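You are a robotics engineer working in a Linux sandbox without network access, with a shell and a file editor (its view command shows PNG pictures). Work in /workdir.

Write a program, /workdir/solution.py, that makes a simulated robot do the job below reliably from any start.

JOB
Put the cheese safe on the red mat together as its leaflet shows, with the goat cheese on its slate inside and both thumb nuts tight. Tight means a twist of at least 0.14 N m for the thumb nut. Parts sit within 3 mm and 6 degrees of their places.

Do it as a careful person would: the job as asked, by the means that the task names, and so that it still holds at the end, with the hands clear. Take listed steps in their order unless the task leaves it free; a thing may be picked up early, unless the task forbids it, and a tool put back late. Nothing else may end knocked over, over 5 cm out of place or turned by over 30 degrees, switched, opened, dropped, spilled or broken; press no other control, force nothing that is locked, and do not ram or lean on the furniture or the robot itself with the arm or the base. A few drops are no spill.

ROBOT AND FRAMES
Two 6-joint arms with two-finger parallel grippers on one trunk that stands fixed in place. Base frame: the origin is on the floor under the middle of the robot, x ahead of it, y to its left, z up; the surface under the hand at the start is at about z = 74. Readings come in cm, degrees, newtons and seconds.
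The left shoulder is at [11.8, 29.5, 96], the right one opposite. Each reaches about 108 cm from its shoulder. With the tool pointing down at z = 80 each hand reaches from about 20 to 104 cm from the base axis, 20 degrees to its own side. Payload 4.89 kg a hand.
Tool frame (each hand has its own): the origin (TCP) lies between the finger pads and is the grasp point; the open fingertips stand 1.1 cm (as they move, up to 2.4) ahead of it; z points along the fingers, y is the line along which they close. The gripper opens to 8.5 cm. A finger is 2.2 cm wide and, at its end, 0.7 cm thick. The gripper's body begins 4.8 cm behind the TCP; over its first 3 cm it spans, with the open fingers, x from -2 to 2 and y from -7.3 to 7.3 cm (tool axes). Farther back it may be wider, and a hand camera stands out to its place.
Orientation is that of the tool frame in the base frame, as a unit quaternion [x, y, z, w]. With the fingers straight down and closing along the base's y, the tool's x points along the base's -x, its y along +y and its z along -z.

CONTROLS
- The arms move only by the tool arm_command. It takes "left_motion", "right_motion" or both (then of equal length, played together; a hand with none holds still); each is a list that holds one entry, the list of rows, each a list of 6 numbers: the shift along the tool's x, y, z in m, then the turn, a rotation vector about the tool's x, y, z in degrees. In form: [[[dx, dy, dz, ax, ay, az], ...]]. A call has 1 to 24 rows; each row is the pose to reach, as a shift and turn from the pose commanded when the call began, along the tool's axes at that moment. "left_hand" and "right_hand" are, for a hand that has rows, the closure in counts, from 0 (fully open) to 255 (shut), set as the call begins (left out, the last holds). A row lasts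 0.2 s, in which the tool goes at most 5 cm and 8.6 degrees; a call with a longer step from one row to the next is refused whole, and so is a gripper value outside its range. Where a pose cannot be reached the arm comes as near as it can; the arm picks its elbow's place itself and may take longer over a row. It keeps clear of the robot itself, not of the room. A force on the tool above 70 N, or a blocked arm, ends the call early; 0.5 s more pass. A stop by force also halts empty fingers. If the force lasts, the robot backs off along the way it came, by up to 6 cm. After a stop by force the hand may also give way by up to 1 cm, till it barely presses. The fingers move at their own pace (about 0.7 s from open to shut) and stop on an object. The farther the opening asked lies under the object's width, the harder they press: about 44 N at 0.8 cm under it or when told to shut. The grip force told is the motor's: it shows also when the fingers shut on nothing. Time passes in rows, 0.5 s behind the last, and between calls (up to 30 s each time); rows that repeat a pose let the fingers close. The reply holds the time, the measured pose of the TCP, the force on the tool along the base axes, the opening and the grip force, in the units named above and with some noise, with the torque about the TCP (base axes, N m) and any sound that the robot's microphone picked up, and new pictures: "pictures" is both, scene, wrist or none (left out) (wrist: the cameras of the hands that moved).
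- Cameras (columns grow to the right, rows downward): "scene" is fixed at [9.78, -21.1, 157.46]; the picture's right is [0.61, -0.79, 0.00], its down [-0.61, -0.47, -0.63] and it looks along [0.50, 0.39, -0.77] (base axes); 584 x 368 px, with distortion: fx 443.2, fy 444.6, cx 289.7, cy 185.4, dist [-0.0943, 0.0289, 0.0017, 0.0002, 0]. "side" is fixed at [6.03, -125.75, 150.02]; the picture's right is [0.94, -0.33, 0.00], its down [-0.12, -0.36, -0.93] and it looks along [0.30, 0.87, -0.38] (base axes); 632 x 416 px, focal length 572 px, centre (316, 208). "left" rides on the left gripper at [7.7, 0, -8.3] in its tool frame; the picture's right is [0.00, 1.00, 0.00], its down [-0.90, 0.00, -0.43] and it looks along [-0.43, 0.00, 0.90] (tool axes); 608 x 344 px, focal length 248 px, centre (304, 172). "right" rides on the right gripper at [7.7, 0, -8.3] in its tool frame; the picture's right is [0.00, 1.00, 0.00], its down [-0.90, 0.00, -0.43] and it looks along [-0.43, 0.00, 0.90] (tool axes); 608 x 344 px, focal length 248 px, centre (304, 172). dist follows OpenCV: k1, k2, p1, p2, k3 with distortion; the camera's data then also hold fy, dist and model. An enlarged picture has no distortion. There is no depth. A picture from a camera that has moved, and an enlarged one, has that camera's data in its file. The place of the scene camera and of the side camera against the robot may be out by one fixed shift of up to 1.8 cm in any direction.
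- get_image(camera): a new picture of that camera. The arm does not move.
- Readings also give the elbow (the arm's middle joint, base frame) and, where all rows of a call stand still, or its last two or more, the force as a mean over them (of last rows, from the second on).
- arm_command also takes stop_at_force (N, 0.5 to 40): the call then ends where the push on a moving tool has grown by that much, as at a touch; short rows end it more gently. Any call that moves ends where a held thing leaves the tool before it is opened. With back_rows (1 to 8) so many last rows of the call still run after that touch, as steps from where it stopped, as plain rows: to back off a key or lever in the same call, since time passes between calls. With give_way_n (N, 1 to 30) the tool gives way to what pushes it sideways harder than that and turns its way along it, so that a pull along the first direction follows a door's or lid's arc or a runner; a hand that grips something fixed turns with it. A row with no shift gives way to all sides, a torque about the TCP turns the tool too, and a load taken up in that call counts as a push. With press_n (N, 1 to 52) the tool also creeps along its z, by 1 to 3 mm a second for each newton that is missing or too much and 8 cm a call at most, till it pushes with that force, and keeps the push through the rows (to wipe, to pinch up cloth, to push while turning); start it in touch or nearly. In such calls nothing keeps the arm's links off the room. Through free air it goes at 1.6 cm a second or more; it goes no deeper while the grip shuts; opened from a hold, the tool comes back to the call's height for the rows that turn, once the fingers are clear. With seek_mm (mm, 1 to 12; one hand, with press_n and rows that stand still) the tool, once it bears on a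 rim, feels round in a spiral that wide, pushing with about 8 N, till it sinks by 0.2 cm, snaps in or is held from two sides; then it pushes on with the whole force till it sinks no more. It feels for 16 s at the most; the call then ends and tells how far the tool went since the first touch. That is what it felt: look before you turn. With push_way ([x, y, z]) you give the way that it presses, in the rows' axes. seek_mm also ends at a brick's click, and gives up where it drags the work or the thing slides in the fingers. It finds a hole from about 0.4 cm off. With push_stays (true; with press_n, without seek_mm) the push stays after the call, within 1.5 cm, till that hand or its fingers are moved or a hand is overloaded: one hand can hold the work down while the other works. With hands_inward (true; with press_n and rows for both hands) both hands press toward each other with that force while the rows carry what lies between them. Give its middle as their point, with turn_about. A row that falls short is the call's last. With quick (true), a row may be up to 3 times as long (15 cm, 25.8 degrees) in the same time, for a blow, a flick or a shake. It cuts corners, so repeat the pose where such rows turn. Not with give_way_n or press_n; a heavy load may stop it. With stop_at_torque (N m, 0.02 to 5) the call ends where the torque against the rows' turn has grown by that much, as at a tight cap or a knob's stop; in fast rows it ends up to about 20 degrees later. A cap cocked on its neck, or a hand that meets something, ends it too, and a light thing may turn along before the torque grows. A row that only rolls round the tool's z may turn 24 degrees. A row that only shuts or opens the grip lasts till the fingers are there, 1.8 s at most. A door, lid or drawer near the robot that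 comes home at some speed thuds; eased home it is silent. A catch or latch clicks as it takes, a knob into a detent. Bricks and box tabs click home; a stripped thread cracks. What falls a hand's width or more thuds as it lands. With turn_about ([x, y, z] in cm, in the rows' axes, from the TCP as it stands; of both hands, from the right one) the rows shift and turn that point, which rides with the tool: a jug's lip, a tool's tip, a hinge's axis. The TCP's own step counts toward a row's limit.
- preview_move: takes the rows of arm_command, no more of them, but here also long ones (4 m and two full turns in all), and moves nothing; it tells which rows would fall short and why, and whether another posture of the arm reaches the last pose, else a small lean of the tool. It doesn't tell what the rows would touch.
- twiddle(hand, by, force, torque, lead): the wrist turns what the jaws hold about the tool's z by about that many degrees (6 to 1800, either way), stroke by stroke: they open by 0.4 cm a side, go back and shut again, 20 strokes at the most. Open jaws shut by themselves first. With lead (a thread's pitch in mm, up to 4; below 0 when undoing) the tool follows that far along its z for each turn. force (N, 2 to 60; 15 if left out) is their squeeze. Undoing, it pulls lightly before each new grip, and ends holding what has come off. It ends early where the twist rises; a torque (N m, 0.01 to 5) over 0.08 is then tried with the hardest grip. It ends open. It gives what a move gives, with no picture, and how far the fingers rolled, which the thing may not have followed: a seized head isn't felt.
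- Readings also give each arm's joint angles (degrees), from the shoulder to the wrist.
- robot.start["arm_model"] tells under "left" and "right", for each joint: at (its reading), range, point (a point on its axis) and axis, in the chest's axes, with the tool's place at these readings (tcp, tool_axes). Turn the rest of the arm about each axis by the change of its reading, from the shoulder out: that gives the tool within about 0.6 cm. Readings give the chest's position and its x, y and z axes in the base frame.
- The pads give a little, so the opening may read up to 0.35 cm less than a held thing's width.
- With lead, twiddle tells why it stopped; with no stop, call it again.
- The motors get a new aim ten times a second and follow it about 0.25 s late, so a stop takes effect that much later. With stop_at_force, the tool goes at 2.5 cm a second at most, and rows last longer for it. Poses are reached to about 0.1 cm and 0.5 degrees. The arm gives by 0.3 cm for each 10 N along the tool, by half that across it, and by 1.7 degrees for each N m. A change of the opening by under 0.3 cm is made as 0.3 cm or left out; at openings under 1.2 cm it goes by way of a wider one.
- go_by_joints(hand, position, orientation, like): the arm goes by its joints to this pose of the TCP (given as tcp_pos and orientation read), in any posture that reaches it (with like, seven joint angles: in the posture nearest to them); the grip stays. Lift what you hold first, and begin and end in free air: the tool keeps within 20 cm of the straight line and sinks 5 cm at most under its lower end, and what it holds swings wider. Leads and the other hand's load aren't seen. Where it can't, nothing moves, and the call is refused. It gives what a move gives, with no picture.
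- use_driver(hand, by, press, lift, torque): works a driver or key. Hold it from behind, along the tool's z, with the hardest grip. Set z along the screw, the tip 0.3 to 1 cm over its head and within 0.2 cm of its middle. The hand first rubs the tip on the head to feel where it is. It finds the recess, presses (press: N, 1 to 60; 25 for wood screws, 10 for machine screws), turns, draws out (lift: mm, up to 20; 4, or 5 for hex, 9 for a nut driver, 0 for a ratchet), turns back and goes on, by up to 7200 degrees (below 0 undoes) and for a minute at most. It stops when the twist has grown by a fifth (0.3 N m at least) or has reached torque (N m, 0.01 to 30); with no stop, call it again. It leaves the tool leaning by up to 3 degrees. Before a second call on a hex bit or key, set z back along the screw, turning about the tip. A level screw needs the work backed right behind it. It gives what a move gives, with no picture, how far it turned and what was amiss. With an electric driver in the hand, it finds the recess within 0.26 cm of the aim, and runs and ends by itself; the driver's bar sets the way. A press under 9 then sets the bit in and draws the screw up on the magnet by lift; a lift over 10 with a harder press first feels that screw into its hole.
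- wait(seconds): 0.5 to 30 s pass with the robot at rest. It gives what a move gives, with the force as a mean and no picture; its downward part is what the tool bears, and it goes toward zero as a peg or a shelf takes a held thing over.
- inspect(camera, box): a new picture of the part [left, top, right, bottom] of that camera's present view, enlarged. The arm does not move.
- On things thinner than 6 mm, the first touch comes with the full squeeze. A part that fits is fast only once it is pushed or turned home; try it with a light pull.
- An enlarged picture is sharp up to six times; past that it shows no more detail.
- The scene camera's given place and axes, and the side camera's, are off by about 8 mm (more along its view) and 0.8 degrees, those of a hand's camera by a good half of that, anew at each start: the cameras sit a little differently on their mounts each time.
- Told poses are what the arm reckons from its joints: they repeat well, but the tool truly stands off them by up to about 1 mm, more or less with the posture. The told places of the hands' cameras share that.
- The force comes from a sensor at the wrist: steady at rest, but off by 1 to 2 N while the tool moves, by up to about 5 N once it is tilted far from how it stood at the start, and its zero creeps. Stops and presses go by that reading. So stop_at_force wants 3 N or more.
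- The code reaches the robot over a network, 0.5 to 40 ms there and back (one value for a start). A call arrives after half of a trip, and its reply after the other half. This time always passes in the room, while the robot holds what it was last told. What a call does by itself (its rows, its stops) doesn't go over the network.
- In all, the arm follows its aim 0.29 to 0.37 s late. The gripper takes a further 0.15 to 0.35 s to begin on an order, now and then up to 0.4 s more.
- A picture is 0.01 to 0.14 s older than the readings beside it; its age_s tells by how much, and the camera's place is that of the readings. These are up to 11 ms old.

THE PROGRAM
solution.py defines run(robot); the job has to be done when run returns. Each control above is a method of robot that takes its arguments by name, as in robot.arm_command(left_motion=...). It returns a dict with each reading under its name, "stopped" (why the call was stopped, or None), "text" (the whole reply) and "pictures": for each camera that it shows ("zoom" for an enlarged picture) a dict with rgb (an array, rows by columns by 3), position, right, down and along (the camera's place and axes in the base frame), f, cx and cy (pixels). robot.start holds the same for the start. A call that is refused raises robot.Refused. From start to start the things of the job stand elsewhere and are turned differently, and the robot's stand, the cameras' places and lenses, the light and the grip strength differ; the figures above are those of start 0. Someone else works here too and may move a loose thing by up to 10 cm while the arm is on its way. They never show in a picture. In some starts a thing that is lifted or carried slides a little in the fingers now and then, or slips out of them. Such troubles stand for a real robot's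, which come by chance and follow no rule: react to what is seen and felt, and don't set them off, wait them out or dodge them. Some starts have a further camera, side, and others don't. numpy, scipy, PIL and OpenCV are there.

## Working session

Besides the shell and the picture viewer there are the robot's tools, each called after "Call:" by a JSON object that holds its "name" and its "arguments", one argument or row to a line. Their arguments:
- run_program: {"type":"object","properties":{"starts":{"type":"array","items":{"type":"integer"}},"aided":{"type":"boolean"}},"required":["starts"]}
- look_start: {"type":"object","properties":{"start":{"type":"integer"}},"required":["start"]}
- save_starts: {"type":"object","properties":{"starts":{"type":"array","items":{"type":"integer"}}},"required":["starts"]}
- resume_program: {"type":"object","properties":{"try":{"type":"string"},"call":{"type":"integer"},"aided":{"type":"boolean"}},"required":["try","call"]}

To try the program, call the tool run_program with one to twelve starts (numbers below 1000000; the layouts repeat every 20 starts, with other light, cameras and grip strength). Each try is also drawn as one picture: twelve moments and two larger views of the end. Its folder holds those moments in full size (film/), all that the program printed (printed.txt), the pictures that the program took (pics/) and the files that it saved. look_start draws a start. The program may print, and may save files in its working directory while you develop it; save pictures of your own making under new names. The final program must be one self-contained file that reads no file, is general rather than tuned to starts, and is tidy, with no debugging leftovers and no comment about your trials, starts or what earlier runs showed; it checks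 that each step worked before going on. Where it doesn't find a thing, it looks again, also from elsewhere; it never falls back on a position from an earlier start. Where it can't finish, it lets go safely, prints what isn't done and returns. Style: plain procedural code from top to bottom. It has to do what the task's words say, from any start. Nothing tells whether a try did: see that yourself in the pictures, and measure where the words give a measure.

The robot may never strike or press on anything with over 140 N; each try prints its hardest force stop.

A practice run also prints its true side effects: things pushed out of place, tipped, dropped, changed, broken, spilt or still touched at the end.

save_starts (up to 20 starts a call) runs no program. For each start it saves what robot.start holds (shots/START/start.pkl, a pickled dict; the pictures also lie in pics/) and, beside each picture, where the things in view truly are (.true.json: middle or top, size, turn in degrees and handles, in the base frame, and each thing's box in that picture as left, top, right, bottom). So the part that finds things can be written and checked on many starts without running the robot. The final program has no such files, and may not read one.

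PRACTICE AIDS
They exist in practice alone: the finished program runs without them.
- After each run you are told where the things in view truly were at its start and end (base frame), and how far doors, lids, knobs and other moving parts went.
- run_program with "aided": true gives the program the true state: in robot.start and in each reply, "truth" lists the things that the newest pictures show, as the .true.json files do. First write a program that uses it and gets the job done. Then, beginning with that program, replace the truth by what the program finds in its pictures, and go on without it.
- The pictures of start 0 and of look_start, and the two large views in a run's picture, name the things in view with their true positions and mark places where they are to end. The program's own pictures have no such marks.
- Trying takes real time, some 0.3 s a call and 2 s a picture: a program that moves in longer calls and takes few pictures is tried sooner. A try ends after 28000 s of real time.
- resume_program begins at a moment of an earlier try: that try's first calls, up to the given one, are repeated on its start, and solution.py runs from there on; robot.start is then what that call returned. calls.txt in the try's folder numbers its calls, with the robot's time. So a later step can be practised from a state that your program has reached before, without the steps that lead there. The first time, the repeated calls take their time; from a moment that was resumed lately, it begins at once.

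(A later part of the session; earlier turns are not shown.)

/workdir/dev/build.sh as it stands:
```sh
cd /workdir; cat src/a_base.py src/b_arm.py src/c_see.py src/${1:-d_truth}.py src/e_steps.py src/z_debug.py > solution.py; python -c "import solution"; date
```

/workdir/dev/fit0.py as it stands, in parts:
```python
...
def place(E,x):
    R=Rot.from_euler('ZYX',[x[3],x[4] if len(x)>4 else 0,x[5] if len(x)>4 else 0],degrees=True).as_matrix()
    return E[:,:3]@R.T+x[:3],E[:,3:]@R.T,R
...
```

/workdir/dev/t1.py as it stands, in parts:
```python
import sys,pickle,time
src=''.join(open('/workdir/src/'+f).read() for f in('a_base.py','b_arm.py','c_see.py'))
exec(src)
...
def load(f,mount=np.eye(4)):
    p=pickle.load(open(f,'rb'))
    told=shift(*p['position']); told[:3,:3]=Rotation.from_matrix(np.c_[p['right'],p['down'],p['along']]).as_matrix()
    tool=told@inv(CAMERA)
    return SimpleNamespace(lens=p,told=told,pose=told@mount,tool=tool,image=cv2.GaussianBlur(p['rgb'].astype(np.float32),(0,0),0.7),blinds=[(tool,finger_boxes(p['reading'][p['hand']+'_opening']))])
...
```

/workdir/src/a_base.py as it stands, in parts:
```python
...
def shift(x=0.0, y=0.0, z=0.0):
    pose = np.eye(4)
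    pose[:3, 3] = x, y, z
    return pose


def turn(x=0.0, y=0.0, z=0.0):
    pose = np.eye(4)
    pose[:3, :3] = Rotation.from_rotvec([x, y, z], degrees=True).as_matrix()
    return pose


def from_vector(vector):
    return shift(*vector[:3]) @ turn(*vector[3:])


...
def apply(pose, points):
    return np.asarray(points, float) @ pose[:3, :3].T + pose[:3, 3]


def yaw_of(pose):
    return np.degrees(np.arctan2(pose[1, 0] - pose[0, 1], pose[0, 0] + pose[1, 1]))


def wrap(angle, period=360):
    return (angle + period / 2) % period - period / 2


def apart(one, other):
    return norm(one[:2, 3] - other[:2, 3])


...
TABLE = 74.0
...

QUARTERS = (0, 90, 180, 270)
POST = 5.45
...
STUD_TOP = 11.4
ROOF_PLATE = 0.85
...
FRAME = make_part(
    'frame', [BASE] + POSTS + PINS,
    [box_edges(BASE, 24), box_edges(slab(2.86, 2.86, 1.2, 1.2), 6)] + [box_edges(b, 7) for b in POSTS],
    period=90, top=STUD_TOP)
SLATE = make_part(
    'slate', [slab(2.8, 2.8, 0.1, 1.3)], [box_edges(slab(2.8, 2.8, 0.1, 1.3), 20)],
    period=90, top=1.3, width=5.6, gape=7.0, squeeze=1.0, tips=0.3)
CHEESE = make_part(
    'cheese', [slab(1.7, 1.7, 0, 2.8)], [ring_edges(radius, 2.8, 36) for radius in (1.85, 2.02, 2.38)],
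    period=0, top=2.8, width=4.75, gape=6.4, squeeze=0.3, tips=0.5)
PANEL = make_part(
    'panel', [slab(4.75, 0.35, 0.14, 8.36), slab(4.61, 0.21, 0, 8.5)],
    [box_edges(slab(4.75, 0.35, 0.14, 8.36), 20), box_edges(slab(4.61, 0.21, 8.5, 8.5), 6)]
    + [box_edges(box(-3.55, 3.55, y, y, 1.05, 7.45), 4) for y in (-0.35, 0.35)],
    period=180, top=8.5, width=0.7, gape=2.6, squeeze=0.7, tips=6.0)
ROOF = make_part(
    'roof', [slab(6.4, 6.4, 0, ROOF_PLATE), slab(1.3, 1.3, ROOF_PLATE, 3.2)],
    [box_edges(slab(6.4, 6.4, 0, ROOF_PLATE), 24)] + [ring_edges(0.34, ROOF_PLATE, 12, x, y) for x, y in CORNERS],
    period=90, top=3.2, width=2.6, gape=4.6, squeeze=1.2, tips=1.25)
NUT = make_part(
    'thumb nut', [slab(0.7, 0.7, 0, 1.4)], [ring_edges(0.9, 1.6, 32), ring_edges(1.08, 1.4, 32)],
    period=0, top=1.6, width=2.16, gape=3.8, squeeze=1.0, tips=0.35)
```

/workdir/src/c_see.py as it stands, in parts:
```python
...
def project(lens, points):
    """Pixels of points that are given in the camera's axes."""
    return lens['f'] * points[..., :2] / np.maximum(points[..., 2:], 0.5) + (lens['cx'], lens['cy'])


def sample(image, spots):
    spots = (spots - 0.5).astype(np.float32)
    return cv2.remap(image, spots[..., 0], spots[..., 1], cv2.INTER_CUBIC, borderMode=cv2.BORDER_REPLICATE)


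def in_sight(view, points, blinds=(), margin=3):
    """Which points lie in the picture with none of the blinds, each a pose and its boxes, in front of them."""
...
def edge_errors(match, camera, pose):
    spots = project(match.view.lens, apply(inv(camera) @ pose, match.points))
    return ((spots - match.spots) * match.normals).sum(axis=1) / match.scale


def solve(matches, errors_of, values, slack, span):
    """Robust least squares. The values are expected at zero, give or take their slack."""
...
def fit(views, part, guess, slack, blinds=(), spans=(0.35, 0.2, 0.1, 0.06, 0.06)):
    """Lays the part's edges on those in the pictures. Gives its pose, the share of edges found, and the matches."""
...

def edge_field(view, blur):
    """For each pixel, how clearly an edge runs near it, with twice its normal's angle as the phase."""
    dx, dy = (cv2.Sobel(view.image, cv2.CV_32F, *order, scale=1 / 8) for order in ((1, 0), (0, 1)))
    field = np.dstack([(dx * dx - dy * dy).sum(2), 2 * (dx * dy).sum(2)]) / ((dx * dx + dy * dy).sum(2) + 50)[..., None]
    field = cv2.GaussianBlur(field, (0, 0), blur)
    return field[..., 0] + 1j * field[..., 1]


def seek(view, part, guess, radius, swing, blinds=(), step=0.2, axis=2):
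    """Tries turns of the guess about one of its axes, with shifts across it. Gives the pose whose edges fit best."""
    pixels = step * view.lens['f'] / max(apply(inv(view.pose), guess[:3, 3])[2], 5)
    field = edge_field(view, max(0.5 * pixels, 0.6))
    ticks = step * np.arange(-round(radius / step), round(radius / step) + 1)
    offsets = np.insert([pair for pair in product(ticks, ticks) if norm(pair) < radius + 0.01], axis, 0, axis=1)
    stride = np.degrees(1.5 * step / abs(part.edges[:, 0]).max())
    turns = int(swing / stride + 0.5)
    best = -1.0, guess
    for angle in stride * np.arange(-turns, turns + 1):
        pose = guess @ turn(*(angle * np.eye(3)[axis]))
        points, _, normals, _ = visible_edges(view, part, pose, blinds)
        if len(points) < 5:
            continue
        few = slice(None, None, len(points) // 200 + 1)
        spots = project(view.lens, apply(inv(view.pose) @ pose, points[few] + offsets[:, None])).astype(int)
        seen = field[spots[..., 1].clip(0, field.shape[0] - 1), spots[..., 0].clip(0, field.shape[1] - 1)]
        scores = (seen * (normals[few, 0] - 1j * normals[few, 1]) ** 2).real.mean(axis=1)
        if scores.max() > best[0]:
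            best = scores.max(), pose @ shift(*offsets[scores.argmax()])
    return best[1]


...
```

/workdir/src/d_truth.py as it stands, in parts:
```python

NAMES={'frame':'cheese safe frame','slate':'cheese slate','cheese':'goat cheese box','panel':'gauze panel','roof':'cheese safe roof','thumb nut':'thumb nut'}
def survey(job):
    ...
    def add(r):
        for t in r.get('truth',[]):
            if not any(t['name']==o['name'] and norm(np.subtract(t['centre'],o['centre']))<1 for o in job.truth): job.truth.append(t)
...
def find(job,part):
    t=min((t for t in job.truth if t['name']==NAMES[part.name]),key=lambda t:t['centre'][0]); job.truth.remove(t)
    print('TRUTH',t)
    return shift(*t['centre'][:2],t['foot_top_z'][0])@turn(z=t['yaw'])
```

```bash
cd /workdir; cat > dev/off.py <<'E'
import sys,pickle,time,glob
src=''.join(open('/workdir/src/'+f).read() for f in('a_base.py','b_arm.py','c_see.py'))
exec(src)
cv2.setNumThreads(1)
np.set_printoptions(precision=3,suppress=True,linewidth=200)
def mk(d,mount=None):
    v=SimpleNamespace(**d); v.image=cv2.GaussianBlur(v.lens['rgb'].astype(np.float32),(0,0),0.7)
    if mount is not None: v.pose=v.told@mount
    return v
def rundir(s): return glob.glob(f'/workdir/runs/01[456]_start{s}')[0]
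def survey_data(s,mounts=None):
    v,t=pickle.load(open(rundir(s)+'/survey.pkl','rb'))
    return [mk(d,mounts and mounts[d['hand']]) for d in v],t
def calib_data(s): return [mk(d) for d in pickle.load(open(rundir(s)+'/calib.pkl','rb'))]
def true_poses(t,name): return [shift(*x['centre'][:2],x['foot_top_z'][0])@turn(z=x['yaw']) for x in t if x['name']==name]
def draw(m,pose,k=2,im=None):
    if im is None: im=cv2.resize(m.view.lens['rgb'][:,:,::-1],None,fx=k,fy=k,interpolation=cv2.INTER_CUBIC)
    u=project(m.view.lens,apply(inv(m.view.pose)@pose,m.points)); e=edge_errors(m,m.view.pose,pose)
    ok=(m.weight>0.15)&(abs(e)<0.03+0.5/m.scale)
    for p,o in zip(u,ok): cv2.circle(im,(int((p[0]*k-.5)*16),int((p[1]*k-.5)*16)),18,(0,255,0) if o else (255,0,255),-1,cv2.LINE_AA,4)
    return im
E
cat > dev/c1.py <<'E'
exec(open('/workdir/dev/off.py').read())
M={}
for s in range(100,120):
    _,t=survey_data(s); F=true_poses(t,'cheese safe frame')[0]; M[s]={}
    for name in('left','right'):
        t0=time.time(); views=[v for v in calib_data(s) if v.hand==name]; matches=[]; sh=[]
        for view in views:
            res=[fit([view],FRAME,seek(view,FRAME,shift(z=dz)@F,2.2,6,step=0.25),(1,1,1,.5,.5,8)) for dz in(-0.7,0,0.7)]
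            sh.append(''.join('%d'%min(9,int(r[1]*10)) for r in res))
            _,share,found=max(res,key=lambda r:r[1])
            if share>.6: matches+=found
        values=np.zeros(12)
        for span in (1, 0.3, 0.1, 0.06):
            values = solve(matches, lambda v: np.concatenate([edge_errors(m, m.view.told @ from_vector(v[6:]), F @ from_vector(v[:6])) for m in matches]), values, (2, 2, 0.05, 0.1, 0.1, 10) + (0.5,) * 6, span)
        M[s][name]=from_vector(values[6:])
        print(s,name[0],' '.join(sh),values.round(2),round(time.time()-t0,1),flush=True)
pickle.dump(M,open('/workdir/dev/mounts.pkl','wb'))
E
python dev/c1.py
```

```text
100 l 885 998 995 994 999 884 888 [ 0.01 -0.02 -0.02 -0.02  0.01  0.26 -0.38 -0.21 -0.36  0.24  0.16 -0.06] 2.1
100 r 953 995 953 995 954 994 944 [-0.01  0.15  0.02 -0.05  0.01  0.13 -0.26  0.1  -0.92 -0.04 -0.08  0.2 ] 2.0
101 l 499 999 699 999 588 999 699 [-0.09  0.02 -0.01 -0.07  0.01 -0.62  0.38 -0.15  0.03  0.3   0.2  -0.12] 2.1
101 r 888 994 488 988 586 999 488 [-0.14 -0.05  0.05  0.04  0.01 -0.56  0.43 -0.2  -0.19  0.07 -0.22  0.12] 1.9
102 l 994 999 882 995 994 999 996 [-0.   -0.06  0.03 -0.01 -0.04  0.34  0.16  0.38 -0.29 -0.32  0.19 -0.16] 2.0
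102 r 439 679 349 799 449 679 339 [ 0.04 -0.12  0.07  0.01  0.    0.03  0.24 -0.03  1.08 -0.24 -0.2  -0.57] 2.0
103 l 994 995 993 999 994 994 995 [-0.03 -0.   -0.   -0.09 -0.02 -0.02  0.21 -0.13 -0.28  0.09  0.   -0.15] 1.9
103 r 448 599 488 599 488 488 499 [-0.08 -0.12  0.01 -0.01 -0.07 -0.04 -0.21  0.27  0.52  0.65 -0.14 -0.32] 1.9
104 l 999 999 995 999 495 999 999 [-0.05 -0.01  0.01 -0.02  0.04  0.09  0.4  -0.16 -0.04 -0.23 -0.15  0.1 ] 2.0
104 r 499 699 359 699 348 599 459 [ 0.06  0.04  0.04 -0.    0.06  0.31  0.05 -0.44  0.71 -0.17  0.05 -0.18] 1.9
105 l 499 799 599 799 599 499 599 [-0.1   0.01  0.01  0.01  0.04 -0.09  0.23 -0.22  0.58 -0.39  0.34  0.09] 2.1
105 r 883 888 488 888 388 888 888 [-0.09 -0.13  0.04  0.04  0.05  0.03 -0.6   0.09 -0.03  0.19  0.08  0.18] 1.9
106 l 599 599 599 599 599 599 569 [ 0.01 -0.01  0.02 -0.01 -0.05 -0.02 -0.17 -0.13  0.58 -0.   -0.63 -0.32] 1.9
106 r 964 999 995 995 995 995 994 [ 0.05 -0.16  0.02 -0.02 -0.03 -0.17  0.01  0.18 -0.53 -0.31  0.25 -0.17] 1.9
107 l 999 999 887 999 996 889 884 [ 0.04  0.09  0.02  0.04 -0.03  0.21 -0.17 -0.01 -0.24  0.1  -0.68 -0.3 ] 2.0
107 r 399 588 499 588 488 888 488 [-0.16  0.13  0.05  0.05 -0.02  0.38 -0.15  0.05  0.4   0.48 -0.35 -0.13] 1.9
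108 l 488 688 388 999 388 599 488 [-0.01 -0.04  0.03 -0.    0.03  0.06 -0.29 -0.25  0.36 -0.18 -0.13  0.5 ] 1.9
108 r 699 799 699 599 599 599 599 [ 0.2   0.08  0.06  0.09  0.03 -0.02 -0.2   0.06  0.26  0.46 -0.12 -0.21] 1.7
109 l 954 953 944 944 843 994 854 [-0.07 -0.01 -0.    0.06  0.06  0.03 -0.01  0.13 -1.05  0.03  0.35  0.16] 1.8
109 r 993 999 884 885 888 999 888 [ 0.07 -0.02  0.03  0.08  0.06 -0.05 -0.14 -0.1  -0.34  0.13  0.15 -0.24] 1.7
110 l 488 899 488 999 399 888 599 [-0.09  0.06  0.04  0.09  0.08  0.21 -0.45 -0.49 -0.06 -0.22  0.27 -0.12] 1.5
110 r 955 996 995 994 855 995 995 [-0.01 -0.1   0.03  0.05  0.08  0.12 -0.02  0.64 -0.56  0.01  0.03  0.19] 1.4
111 l 699 999 599 999 985 999 888 [-0.09 -0.07 -0.01 -0.03 -0.02  0.01  0.    0.11  0.1  -0.02  0.23  0.42] 1.5
111 r 488 999 488 888 485 488 388 [ 0.03 -0.19  0.05  0.01  0.01  0.44 -0.58  0.18  0.02  0.43  0.05  0.24] 1.5
112 l 944 995 943 994 944 995 954 [ 0.05  0.02  0.01  0.01  0.01  0.17  0.48 -0.05 -1.14 -0.22  0.25 -0.47] 1.5
112 r 689 999 494 999 695 999 488 [ 0.17  0.14  0.06 -0.01 -0.02  0.11 -0.07 -0.4  -0.09 -0.24  0.92  0.26] 1.4
113 l 888 888 584 889 883 888 584 [ 0.04 -0.02  0.02 -0.05 -0.05  0.16  0.09  0.71  0.24 -0.17 -0.32 -0.15] 1.4
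113 r 999 999 994 999 999 999 996 [-0.07 -0.01  0.04  0.01 -0.03 -0.01 -0.33 -0.25 -0.3  -0.06 -0.26 -0.11] 1.3
114 l 599 699 488 799 499 799 499 [ 0.1  -0.02  0.03  0.05 -0.05 -0.07 -0.04 -0.21  0.21  0.02 -0.02  0.31] 1.3
114 r 499 699 359 699 499 699 488 [ 0.11  0.01  0.03 -0.03 -0.02 -0.36 -0.37  0.03  0.53  0.16 -0.37 -0.35] 1.4
115 l 599 999 999 999 699 999 788 [-0.01 -0.02  0.03  0.03 -0.01 -0.06 -0.15  0.32  0.34 -0.24  0.25 -0.15] 1.5
115 r 348 388 388 588 348 488 388 [ 0.1   0.14  0.05  0.02 -0.01  0.19 -0.16 -0.13  0.45  0.54  0.03  0.39] 1.5
116 l 699 489 359 499 699 599 448 [ 0.11 -0.02 -0.   -0.01  0.02 -0.1  -0.11 -0.24  0.58  0.2  -0.32 -0.24] 1.4
116 r 799 699 459 569 559 499 659 [ 0.05  0.1   0.04  0.02  0.02 -0.2   0.13  0.22  0.88  0.21  0.13  0.5 ] 1.4
117 l 993 894 834 995 883 886 843 [-0.05 -0.04 -0.   -0.04  0.   -0.37 -0.64  0.28 -0.57 -0.3   0.45  0.34] 1.4
117 r 499 499 499 599 488 699 448 [ 0.08 -0.03  0.05 -0.02  0.01 -0.6  -0.14 -0.3   0.52 -0.25  0.12 -0.07] 1.4
118 l 843 886 882 993 843 884 884 [-0.05  0.05  0.01 -0.04  0.03 -0.55  0.51  0.14 -0.66 -0.36 -0.39 -0.07] 1.4
118 r 995 999 588 999 495 999 795 [-0.21 -0.02  0.   -0.03  0.02 -0.26  0.15  0.11  0.04 -0.15  0.27 -0.02] 1.5
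119 l 588 999 699 999 588 499 799 [-0.05  0.12 -0.01  0.02 -0.01 -0.04 -0.   -0.29  0.26  0.14 -0.43 -0.32] 1.5
119 r 499 888 488 699 599 599 599 [-0.17  0.09  0.07  0.06 -0.02 -0.11 -0.08 -0.19  0.32 -0.22  0.52  0.43] 1.5
```

```bash
cd /workdir; cat > dev/c2.py <<'E'
exec(open('/workdir/dev/off.py').read())
M=pickle.load(open('/workdir/dev/mounts.pkl','rb'))
ims=[]
for s in range(100,120):
    V,t=survey_data(s,M[s])
    ims.append(cv2.resize(V[1 if s%2 else 4].lens['rgb'][:,:,::-1],None,fx=.66,fy=.66,interpolation=cv2.INTER_AREA))
cv2.imwrite('/workdir/pics/all.png',np.vstack([np.hstack(ims[i:i+4]) for i in range(0,20,4)]))
E
python dev/c2.py
```

```text
(no output)
```

View /workdir/pics/all.png

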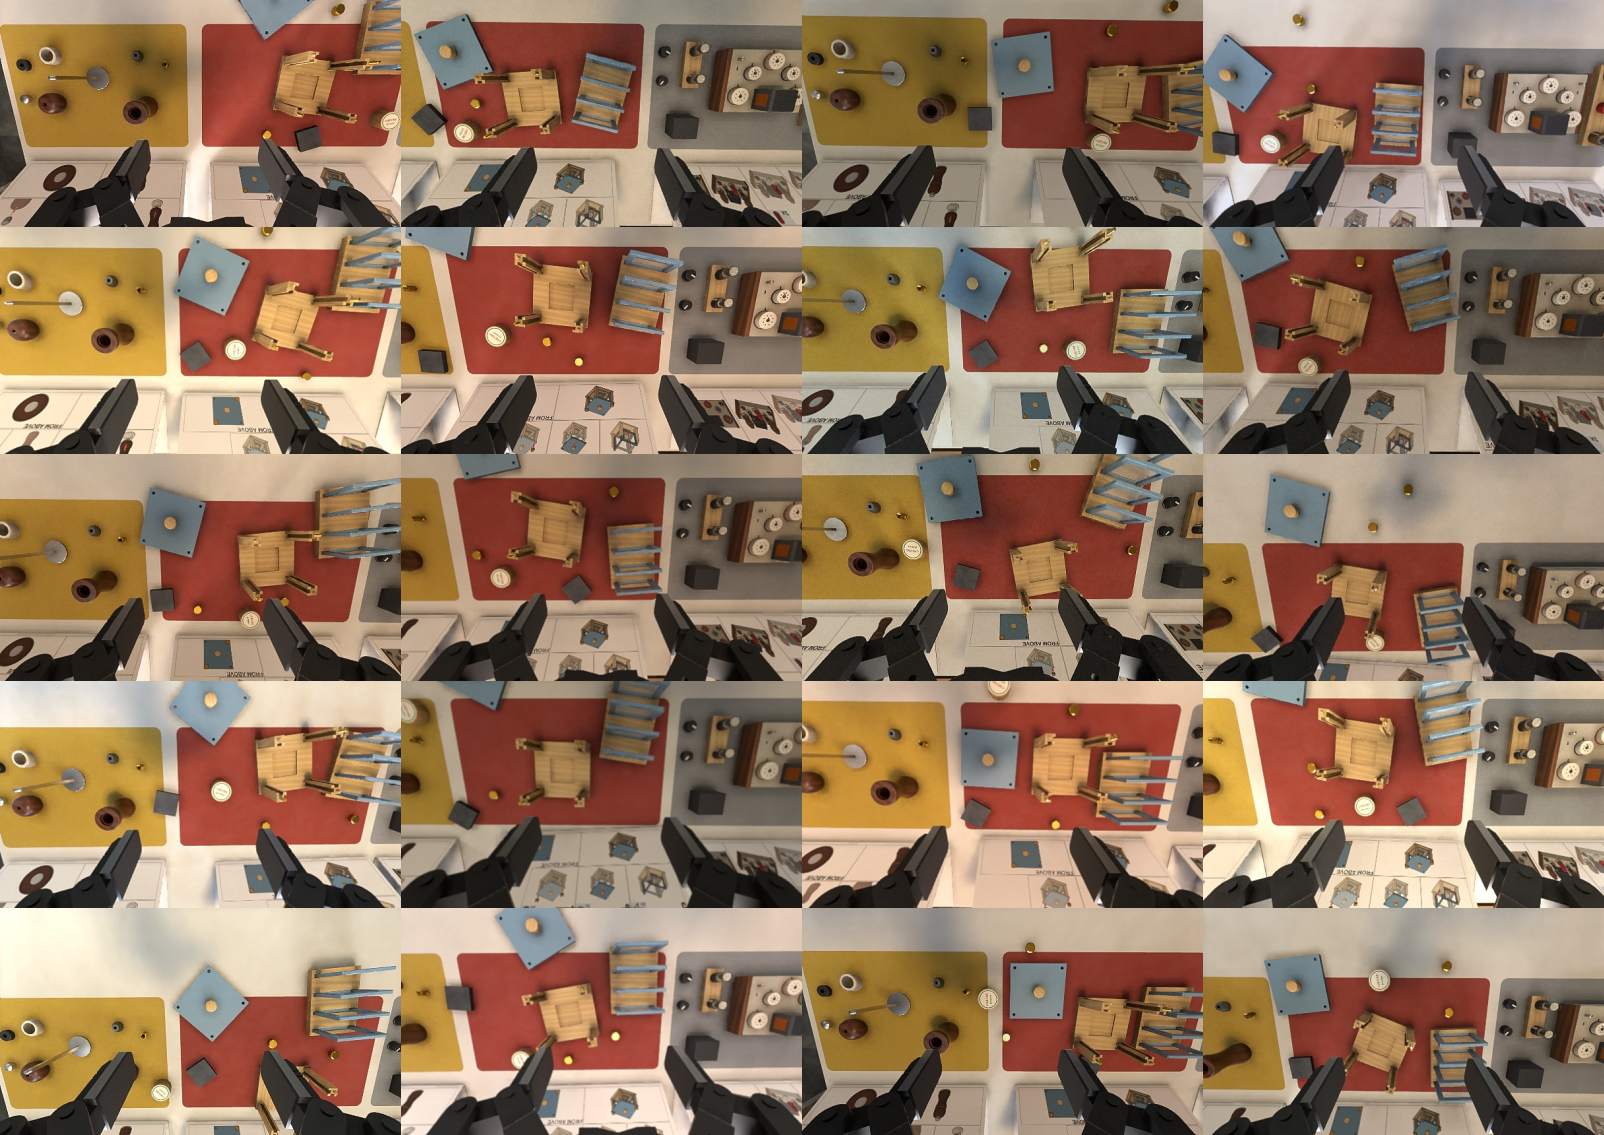

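```bash
cd /workdir; cat > dev/c3.py <<'E'
exec(open('/workdir/dev/off.py').read())
M=pickle.load(open('/workdir/dev/mounts.pkl','rb'))
def white(v):
    px=v.image[::4,::4].reshape(-1,3); lo=px.min(1)
    return np.median(px[(lo>np.percentile(lo,75))&(lo<np.percentile(lo,95))],axis=0) if True else 0
R={}
W=[]
for s in range(100,120):
    V,t=survey_data(s,M[s])
    F=true_poses(t,'cheese safe frame')[0]
    bl=[(F,FRAME.solids)]+[(p,PANEL.solids) for p in true_poses(t,'gauze panel')]
    W.append(np.array([white(v) for v in V]))
    for nm,pts in (('cheese safe frame',[(x,y,1.2) for x in(-3.5,0,3.5) for y in(-3.5,3.5)]),('cheese slate',[(x,y,1.3) for x in(-2,0,2) for y in(-2,0,2)]),('goat cheese box',[(x,y,2.8) for x in(-1.1,0,1.1) for y in(-1.1,0,1.1)]),
        ('cheese safe roof',[(x,y,.85) for x in(-4,0,4) for y in(-4,4)]),('thumb nut',[(x,y,1.6) for x in(-.4,0,.4) for y in(-.4,0,.4)]),('gauze panel',[(x,0,8.5) for x in range(-4,5)]),
        ('control knob',[(x,y,1.7) for x in(-.4,0,.4) for y in(-.4,0,.4)]),('grinding cone',[(x,y,1.7) for x in(-.4,0,.4) for y in(-.4,0,.4)]),('grinder spring',[(x,y,2) for x in(-.4,0,.4) for y in(-.4,0,.4)]),('transformer cover',[(x,y,4.7) for x in(-2,0,2) for y in(-2,0,2)]),('cheese safe roof ',[(x,y,3.2) for x in(-.4,0,.4) for y in(-.4,0,.4)])):
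        for p in true_poses(t,nm.strip()):
            for v in V:
                P=apply(p,pts); ok=in_sight(v,P,bl)
                if ok.mean()<.7: continue
                c=np.median(sample(v.image,project(v.lens,apply(inv(v.pose),P[ok]))[None])[0],axis=0)/white(v)
                R.setdefault(nm,[]).append([np.log(c[0]/c[1]),np.log(c[1]/max(c[2],.02)),np.log(c[1])])
print(W[0],W[2],W[3])
for k,a in R.items():
    a=np.array(a); print(k,len(a)); print(np.percentile(a,[0,3,25,50,75,97,100],axis=0).T.round(2))
E
python dev/c3.py
```

```text
[[227.156 199.441 175.022]
 [202.981 174.447 151.611]
 [202.194 173.227 150.108]
 [231.655 208.229 185.974]
 [200.686 175.385 153.375]
 [189.585 163.811 142.883]] [[173.865 155.729 133.287]
 [173.646 155.054 134.511]
 [160.153 142.818 124.524]
 [176.698 166.269 147.014]
 [152.98  142.37  125.931]
 [160.079 148.935 131.986]] [[212.437 202.574 195.507]
 [202.14  188.609 181.351]
 [200.96  186.685 181.382]
 [215.864 210.011 194.393]
 [194.38  185.93  171.656]
 [192.004 180.954 166.712]]
cheese safe frame 60
[[ 0.16  0.16  0.17  0.18  0.19  0.2   0.21]
 [ 0.31  0.32  0.36  0.38  0.4   0.43  0.45]
 [-0.4  -0.36 -0.3  -0.26 -0.23 -0.18 -0.15]]
cheese slate 96
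[[-0.08 -0.06 -0.04 -0.03 -0.02 -0.    0.02]
 [-0.12 -0.11 -0.08 -0.07 -0.06 -0.04 -0.03]
 [-1.27 -1.19 -1.04 -0.98 -0.92 -0.82 -0.78]]
goat cheese box 85
[[-0.12 -0.1  -0.04 -0.02  0.    0.04  0.08]
 [-0.04 -0.03  0.03  0.05  0.07  0.1   0.12]
 [-0.05  0.01  0.11  0.15  0.2   0.27  0.28]]
cheese safe roof 69
[[-0.29 -0.27 -0.23 -0.21 -0.2  -0.16 -0.11]
 [-0.24 -0.21 -0.17 -0.16 -0.15 -0.12 -0.11]
 [-0.48 -0.45 -0.34 -0.31 -0.28 -0.23 -0.19]]
thumb nut 170
[[-0.1  -0.08  0.18  0.24  0.28  0.32  0.33]
 [-0.1   0.21  0.91  1.15  1.26  1.51  1.87]
 [-1.48 -1.34 -0.82 -0.48 -0.18  0.26  0.41]]
gauze panel 240
[[-0.32 -0.28 -0.22 -0.19 -0.16 -0.12 -0.07]
 [-0.29 -0.23 -0.18 -0.16 -0.14 -0.11 -0.08]
 [-0.66 -0.53 -0.3  -0.21 -0.17 -0.1  -0.02]]
control knob 94
[[-0.09 -0.03  0.01  0.03  0.05  0.08  0.11]
 [-0.12 -0.07 -0.02 -0.    0.02  0.06  0.07]
 [-2.02 -1.8  -1.63 -1.46 -1.29 -0.94 -0.85]]
grinding cone 45
[[-0.09 -0.07 -0.05 -0.04 -0.01  0.05  0.09]
 [-0.1  -0.1  -0.07 -0.03  0.    0.11  0.2 ]
 [-1.31 -1.27 -0.93 -0.78 -0.69 -0.46 -0.4 ]]
grinder spring 72
[[ 0.15  0.16  0.21  0.23  0.26  0.34  0.35]
 [ 0.63  0.75  0.91  1.02  1.15  1.46  1.84]
 [-1.41 -1.29 -0.94 -0.81 -0.72 -0.49 -0.43]]
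transformer cover 42
[[-0.05 -0.04 -0.01 -0.    0.01  0.02  0.03]
 [-0.08 -0.07 -0.06 -0.04 -0.03 -0.02 -0.01]
 [-1.71 -1.69 -1.49 -1.28 -1.22 -1.02 -0.96]]
cheese safe roof  72
[[ 0.1   0.13  0.15  0.16  0.17  0.18  0.19]
 [ 0.26  0.31  0.33  0.35  0.36  0.39  0.4 ]
 [-0.44 -0.35 -0.2  -0.16 -0.13 -0.08  0.01]]
```

```bash
cd /workdir; cat > src/d_find.py <<'E'


# ---------------------------------------------------------------- finding things on the table

CELL = 0.25
PLAN = np.stack(np.meshgrid(np.arange(22, 100, CELL), np.arange(-62, 52, CELL), indexing='ij'), axis=-1)


def tints(view):
    """Redness, yellowness and brightness of each pixel, against the white of the table."""
    pixels = view.image[::4, ::4].reshape(-1, 3)
    low, high = np.percentile(pixels.min(axis=1), (75, 95))
    white = np.median(pixels[(pixels.min(axis=1) >= low) & (pixels.min(axis=1) <= high)], axis=0)
    red, green, blue = np.log(np.maximum(view.image, 3) / white).transpose(2, 0, 1)
    return np.dstack([red - green, green - blue, green])


def uncovered(view, blinds=(), margin=0.0):
    """Marks the pixels that none of the blinds covers."""
    mask = np.pad(np.ones(np.subtract(view.image.shape[:2], 4), np.float32), 2)
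    for pose, boxes in [*view.blinds, *blinds]:
        for low, high in boxes:
            corners = apply(inv(view.pose) @ pose, list(product(*zip(low - margin, high + margin))))
            cv2.fillConvexPoly(mask, cv2.convexHull(project(view.lens, corners).astype(np.int32)), 0)
    return mask


def from_above(view, image, z, stride=1):
    """Lays the picture on the plan of the table, as if all that it shows were at the height z."""
    plan = PLAN[::stride, ::stride]
    return sample(image, project(view.lens, apply(inv(view.pose), np.dstack([plan, np.full(plan.shape[:2], z)]))))


def likely_places(views, part, foot, blinds=()):
    """Where the part may stand, by the outline and colour of its top. Gives scores and poses, the best first."""
    total, weight = 0, 0.7
    for view in views:
        z, (middle, spread) = foot + part.face, part.tint
        likeness = np.exp(-0.5 * norm((tints(view) - middle) / spread, axis=2) ** 4).astype(np.float32)
        seen = from_above(view, uncovered(view, blinds, 0.3), z)[..., None]
        total += seen * np.dstack([edge_field(from_above(view, view.image, z), 0.8), from_above(view, likeness, z)])
        weight += seen
    rim = part.edges[(abs(part.edges[:, 0, 2] - part.face) < 0.15) & (part.edges[:, 1, 2] == 0)]
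    reach = norm(rim[:, 0, :2], axis=1).max()
    half, yaws, scores = int(reach / CELL) + 2, np.arange(0, part.period or 1, np.degrees(0.3 / reach)), []
    for yaw in yaws:
        points, along = (apply(turn(z=yaw), rim[:, k])[:, :2] for k in (0, 1))
        kernels = np.zeros((3, 2 * half + 1, 2 * half + 1), np.float32)
        values = along[:, 0] ** 2 - along[:, 1] ** 2, -2 * along[:, 0] * along[:, 1], 1
        for kernel, value, size in zip(kernels, values, (1, 1, 0.7)):
            np.add.at(kernel, tuple(np.rint(size * points / CELL).astype(int).T + half), value / np.float32(len(rim)))
        straight, slanted, colour = (cv2.filter2D(layer, -1, kernel)
                                     for layer, kernel in zip(cv2.split(total / weight), kernels))
        scores.append((straight + slanted) * colour)
    best = np.max(scores, axis=0)
    peaks = zip(*np.nonzero((best == cv2.dilate(best, np.ones((13, 13)))) & (best > 0.03)))
    return sorted(((best[at], shift(*PLAN[at], foot) @ turn(z=yaws[np.argmax([s[at] for s in scores])]))
                   for at in peaks), key=lambda place: -place[0])
E
python - <<'E'
import re
p='/workdir/src/c_see.py'; s=open(p).read()
old=s[s.index('def edge_field'):s.index('def seek')]
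new='''def edge_field(image, blur):
    """For each pixel, how clearly an edge runs near it, times the cosine and sine of twice its normal's angle."""
    dx, dy = (cv2.Sobel(image, cv2.CV_32F, *order, scale=1 / 8) for order in ((1, 0), (0, 1)))
    field = np.dstack([(dx * dx - dy * dy).sum(axis=2), 2 * (dx * dy).sum(axis=2)])
    return cv2.GaussianBlur(field / ((dx * dx + dy * dy).sum(axis=2, keepdims=True) + 50), (0, 0), blur)


'''
s=s.replace(old,new).replace("field = edge_field(view, max(0.5 * pixels, 0.6))","field = edge_field(view.image, max(0.5 * pixels, 0.6)) @ (1, 1j)")
open(p,'w').write(s)
p='/workdir/src/a_base.py'; s=open(p).read()
s=s.replace("QUARTERS = (0, 90","""WOOD = (0.18, 0.38, -0.26), (0.1, 0.16, 0.4)
BLUE = (-0.2, -0.16, -0.28), (0.13, 0.13, 0.45)
STONE = (-0.03, -0.07, -0.98), (0.1, 0.1, 0.32)
LABEL = (0.0, 0.05, 0.12), (0.2, 0.2, 0.3)
BRASS = (0.16, 1.05, -0.4), (0.3, 0.75, 1.0)

QUARTERS = (0, 90""")
s=s.replace("period=90, top=STUD_TOP)","tint=WOOD, face=1.2, period=90, top=STUD_TOP)")
s=s.replace("period=90, top=1.3,","tint=STONE, face=1.3, period=90, top=1.3,")
s=s.replace("period=0, top=2.8,","tint=LABEL, face=2.8, period=0, top=2.8,")
s=s.replace("period=180, top=8.5,","tint=BLUE, face=8.4, period=180, top=8.5,")
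s=s.replace("period=90, top=3.2,","tint=BLUE, face=ROOF_PLATE, period=90, top=3.2,")
s=s.replace("period=0, top=1.6,","tint=BRASS, face=1.5, period=0, top=1.6,")
open(p,'w').write(s)
E
sed -i "s/'c_see.py'))/'c_see.py','d_find.py'))/" dev/off.py
cat > dev/f1.py <<'E'
exec(open('/workdir/dev/off.py').read())
M=pickle.load(open('/workdir/dev/mounts.pkl','rb'))
N={'frame':'cheese safe frame','slate':'cheese slate','cheese':'goat cheese box','panel':'gauze panel','roof':'cheese safe roof','thumb nut':'thumb nut'}
for s in range(100,120):
    V,t=survey_data(s,M[s]); V0,_=survey_data(s); t0=time.time(); o=[]
    F=true_poses(t,N['frame'])[0]
    for part in(FRAME,SLATE,CHEESE,PANEL,ROOF,NUT):
        T=true_poses(t,N[part.name]); pl=likely_places(V0 if part is FRAME else V,part,74.5 if part is PANEL else 74,[] if part in(FRAME,PANEL) else [(F,FRAME.solids)])
        good=[];bad=[(0,np.eye(4))]
        for sc,p in pl:
            d=[apart(p,q) for q in T]; k=np.argmin(d)
            if d[k]<1.5: good.append((sc,d[k],abs(wrap(yaw_of(p)-yaw_of(T[k]),part.period)) if part.period else 0))
            else: bad.append((sc,p))
        g=np.array(good[:len(T)]+[(0,9,9)]*(len(T)-len(good))); b=max(bad,key=lambda x:x[0])
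        o.append(f"{part.name[:2]} {g[:,0].min():.2f}/{b[0]:.2f}{'!!' if b[0]>.7*g[:,0].min() else ''} {g[:,1].max():.1f},{g[:,2].max():.0f}"+(f"@{b[1][0,3]:.0f},{b[1][1,3]:.0f}" if b[0]>.7*g[:,0].min() else ''))
    print(s,' | '.join(o),round(time.time()-t0,1),flush=True)
E
python dev/f1.py
```

```text
100 fr 0.12/0.05 0.4,2 | sl 0.52/0.08 0.0,1 | ch 0.58/0.17 0.2,0 | pa 0.23/0.06 0.4,0 | ro 0.39/0.05 0.2,0 | th 0.28/0.12 0.1,0 4.1
101 fr 0.17/0.06 0.3,1 | sl 0.52/0.09 0.3,3 | ch 0.68/0.24 0.2,0 | pa 0.36/0.08 0.3,0 | ro 0.46/0.05 0.3,0 | th 0.30/0.13 0.2,0 4.1
102 fr 0.11/0.03 0.5,2 | sl 0.55/0.09 0.1,2 | ch 0.58/0.18 0.1,0 | pa 0.29/0.12 0.3,2 | ro 0.48/0.03 0.1,1 | th 0.27/0.12 0.1,0 4.0
103 fr 0.13/0.04 0.4,1 | sl 0.51/0.11 0.4,3 | ch 0.62/0.20 0.2,0 | pa 0.34/0.09 0.2,1 | ro 0.46/0.04 0.2,1 | th 0.35/0.14 0.2,0 4.1
104 fr 0.14/0.05 0.2,1 | sl 0.54/0.10 0.3,2 | ch 0.63/0.21 0.1,0 | pa 0.31/0.08 0.3,0 | ro 0.48/0.05 0.1,0 | th 0.29/0.15 0.1,0 3.9
105 fr 0.13/0.05 0.3,1 | sl 0.59/0.08 0.1,0 | ch 0.65/0.24 0.1,0 | pa 0.26/0.13 0.5,3 | ro 0.37/0.05 0.2,1 | th 0.40/0.16 0.2,0 3.9
106 fr 0.10/0.05 0.5,1 | sl 0.50/0.08 0.2,1 | ch 0.56/0.14 0.0,0 | pa 0.41/0.11 0.2,1 | ro 0.41/0.05 0.1,1 | th 0.25/0.12 0.2,0 4.9
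107 fr 0.13/0.05 0.7,1 | sl 0.52/0.08 0.3,1 | ch 0.60/0.20 0.2,0 | pa 0.32/0.12 0.2,0 | ro 0.39/0.04 0.1,1 | th 0.24/0.12 0.2,0 5.2
108 fr 0.16/0.05 0.5,0 | sl 0.53/0.09 0.2,0 | ch 0.48/0.22 0.1,0 | pa 0.37/0.11 0.2,0 | ro 0.45/0.06 0.2,0 | th 0.34/0.11 0.2,0 5.2
109 fr 0.12/0.05 0.4,0 | sl 0.50/0.09 0.1,0 | ch 0.68/0.21 0.2,0 | pa 0.32/0.14 0.5,0 | ro 0.38/0.04 0.0,0 | th 0.29/0.14 0.2,0 5.2
110 fr 0.13/0.05 0.6,1 | sl 0.48/0.09 0.2,1 | ch 0.43/0.14 0.2,0 | pa 0.34/0.12 0.2,3 | ro 0.36/0.04 0.1,1 | th 0.29/0.14 0.2,0 4.7
111 fr 0.14/0.04 0.3,1 | sl 0.46/0.08 0.3,1 | ch 0.53/0.21 0.2,0 | pa 0.25/0.09 0.3,1 | ro 0.43/0.06 0.1,1 | th 0.26/0.13 0.2,0 4.6
112 fr 0.09/0.04 0.7,2 | sl 0.54/0.08 0.1,1 | ch 0.67/0.19 0.2,0 | pa 0.30/0.08 0.2,1 | ro 0.42/0.04 0.2,1 | th 0.25/0.12 0.2,0 4.6
113 fr 0.14/0.05 0.9,2 | sl 0.54/0.09 0.2,2 | ch 0.59/0.21 0.1,0 | pa 0.22/0.08 0.3,2 | ro 0.36/0.05 0.1,0 | th 0.25/0.16 0.1,0 4.6
114 fr 0.11/0.05 0.3,0 | sl 0.50/0.09 0.2,3 | ch 0.48/0.16 0.1,0 | pa 0.34/0.12 0.3,1 | ro 0.48/0.10 0.1,0 | th 0.32/0.16 0.3,0 4.5
115 fr 0.12/0.04 0.3,1 | sl 0.53/0.09 0.2,2 | ch 0.68/0.20 0.0,0 | pa 0.23/0.14 0.4,4 | ro 0.38/0.05 0.2,0 | th 0.38/0.13 0.2,0 4.4
116 fr 0.10/0.03 0.7,2 | sl 0.54/0.11 0.3,0 | ch 0.53/0.21 0.0,0 | pa 0.39/0.11 0.2,1 | ro 0.51/0.04 0.1,1 | th 0.29/0.12 0.1,0 4.4
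117 fr 0.16/0.05 0.3,2 | sl 0.57/0.11 0.2,0 | ch 0.60/0.25 0.1,0 | pa 0.32/0.08 0.3,2 | ro 0.45/0.05 0.1,1 | th 0.38/0.15 0.2,0 3.9
118 fr 0.15/0.06 0.3,2 | sl 0.50/0.10 0.2,1 | ch 0.61/0.15 0.2,0 | pa 0.29/0.13 0.2,3 | ro 0.51/0.09 0.1,0 | th 0.26/0.12 0.2,0 4.0
119 fr 0.13/0.06 0.3,1 | sl 0.52/0.08 0.3,1 | ch 0.55/0.17 0.3,0 | pa 0.25/0.12 0.3,2 | ro 0.46/0.04 0.3,0 | th 0.26/0.13 0.3,0 3.9
```

```bash
cd /workdir; cat >> src/d_find.py <<'E'


def bare_pixels(view):
    """Marks the pixels that show bare table or mat: wide stretches without an edge."""
    smooth = np.log(cv2.GaussianBlur(view.image, (0, 0), 0.8) + 20)
    steep = norm(np.concatenate([cv2.Sobel(smooth, cv2.CV_32F, *order) for order in ((1, 0), (0, 1))], axis=2), axis=2)
    plain = cv2.erode((steep < 0.2) * uncovered(view).astype(np.uint8), np.ones((3, 3)))
    _, regions = cv2.connectedComponents(plain, connectivity=4)
    wide = np.bincount(regions.ravel()) > 200 * (view.lens['f'] / (view.pose[2, 3] - TABLE)) ** 2
    return (wide[regions] * plain).astype(np.float32)


def clutter(views, known):
    """Points on the top of whatever else stands on the table: the space through which no view sees bare table."""
    masks = [(view, bare_pixels(view), uncovered(view, known, 0.5)) for view in views]
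    solid, top = True, TABLE
    for z in TABLE + np.arange(1, 28):
        free = sum(from_above(view, bare, z, 2) for view, bare, _ in masks)
        seen = sum(from_above(view, open_to_view, z, 2) for view, _, open_to_view in masks)
        solid = solid & (free < 0.5) & (seen > 1.5)
        top = top + solid
    return np.dstack([PLAN[::2, ::2], top])[top > TABLE + 1]
E
cat > dev/f2.py <<'E'
exec(open('/workdir/dev/off.py').read())
M=pickle.load(open('/workdir/dev/mounts.pkl','rb'))
N={'frame':'cheese safe frame','slate':'cheese slate','cheese':'goat cheese box','panel':'gauze panel','roof':'cheese safe roof','thumb nut':'thumb nut'}
ims=[];bs=[]
for s in range(100,120):
    V,t=survey_data(s,M[s]); t0=time.time()
    known=[(p,part.solids) for part in(FRAME,SLATE,CHEESE,PANEL,ROOF,NUT) for p in true_poses(t,N[part.name])]
    P=clutter(V,known); H=np.zeros(PLAN.shape[:2],np.uint8)[::2,::2].copy()
    ij=lambda p:np.rint((np.asarray(p)[...,:2]-PLAN[0,0])/.5).astype(int)
    H[tuple(ij(P).T)]=np.clip((P[:,2]-74)*14,0,255)
    im=cv2.resize(cv2.applyColorMap(H,cv2.COLORMAP_JET),None,fx=1.7,fy=1.7,interpolation=cv2.INTER_NEAREST)
    for x in t:
        p=shift(*x['centre'])@turn(z=x['yaw']); a,b=np.array(x['size'][:2])/2
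        c=ij(apply(p,[(a,b,0),(-a,b,0),(-a,-b,0),(a,-b,0)]))[:,::-1]*1.7
        cv2.polylines(im,[c.astype(np.int32)],True,(255,255,255) if x['name'] in N.values() else (0,0,0),1)
    ims.append(im[::-1,::-1]); 
    if s in(101,113): bs+=[(v.lens['rgb'][:,:,::-1]*(0.35+0.65*bare_pixels(v))[...,None]).astype(np.uint8) for v in (V[1],V[4],V[5])]
print(time.time()-t0)
cv2.imwrite('/workdir/pics/hull.png',np.vstack([np.hstack(ims[i:i+4]) for i in range(0,20,4)]))
cv2.imwrite('/workdir/pics/bare.png',np.vstack([np.hstack([bs[i],bs[i+3]]) for i in range(3)]))
E
python dev/f2.py
```

```text
0.6689279079437256
```

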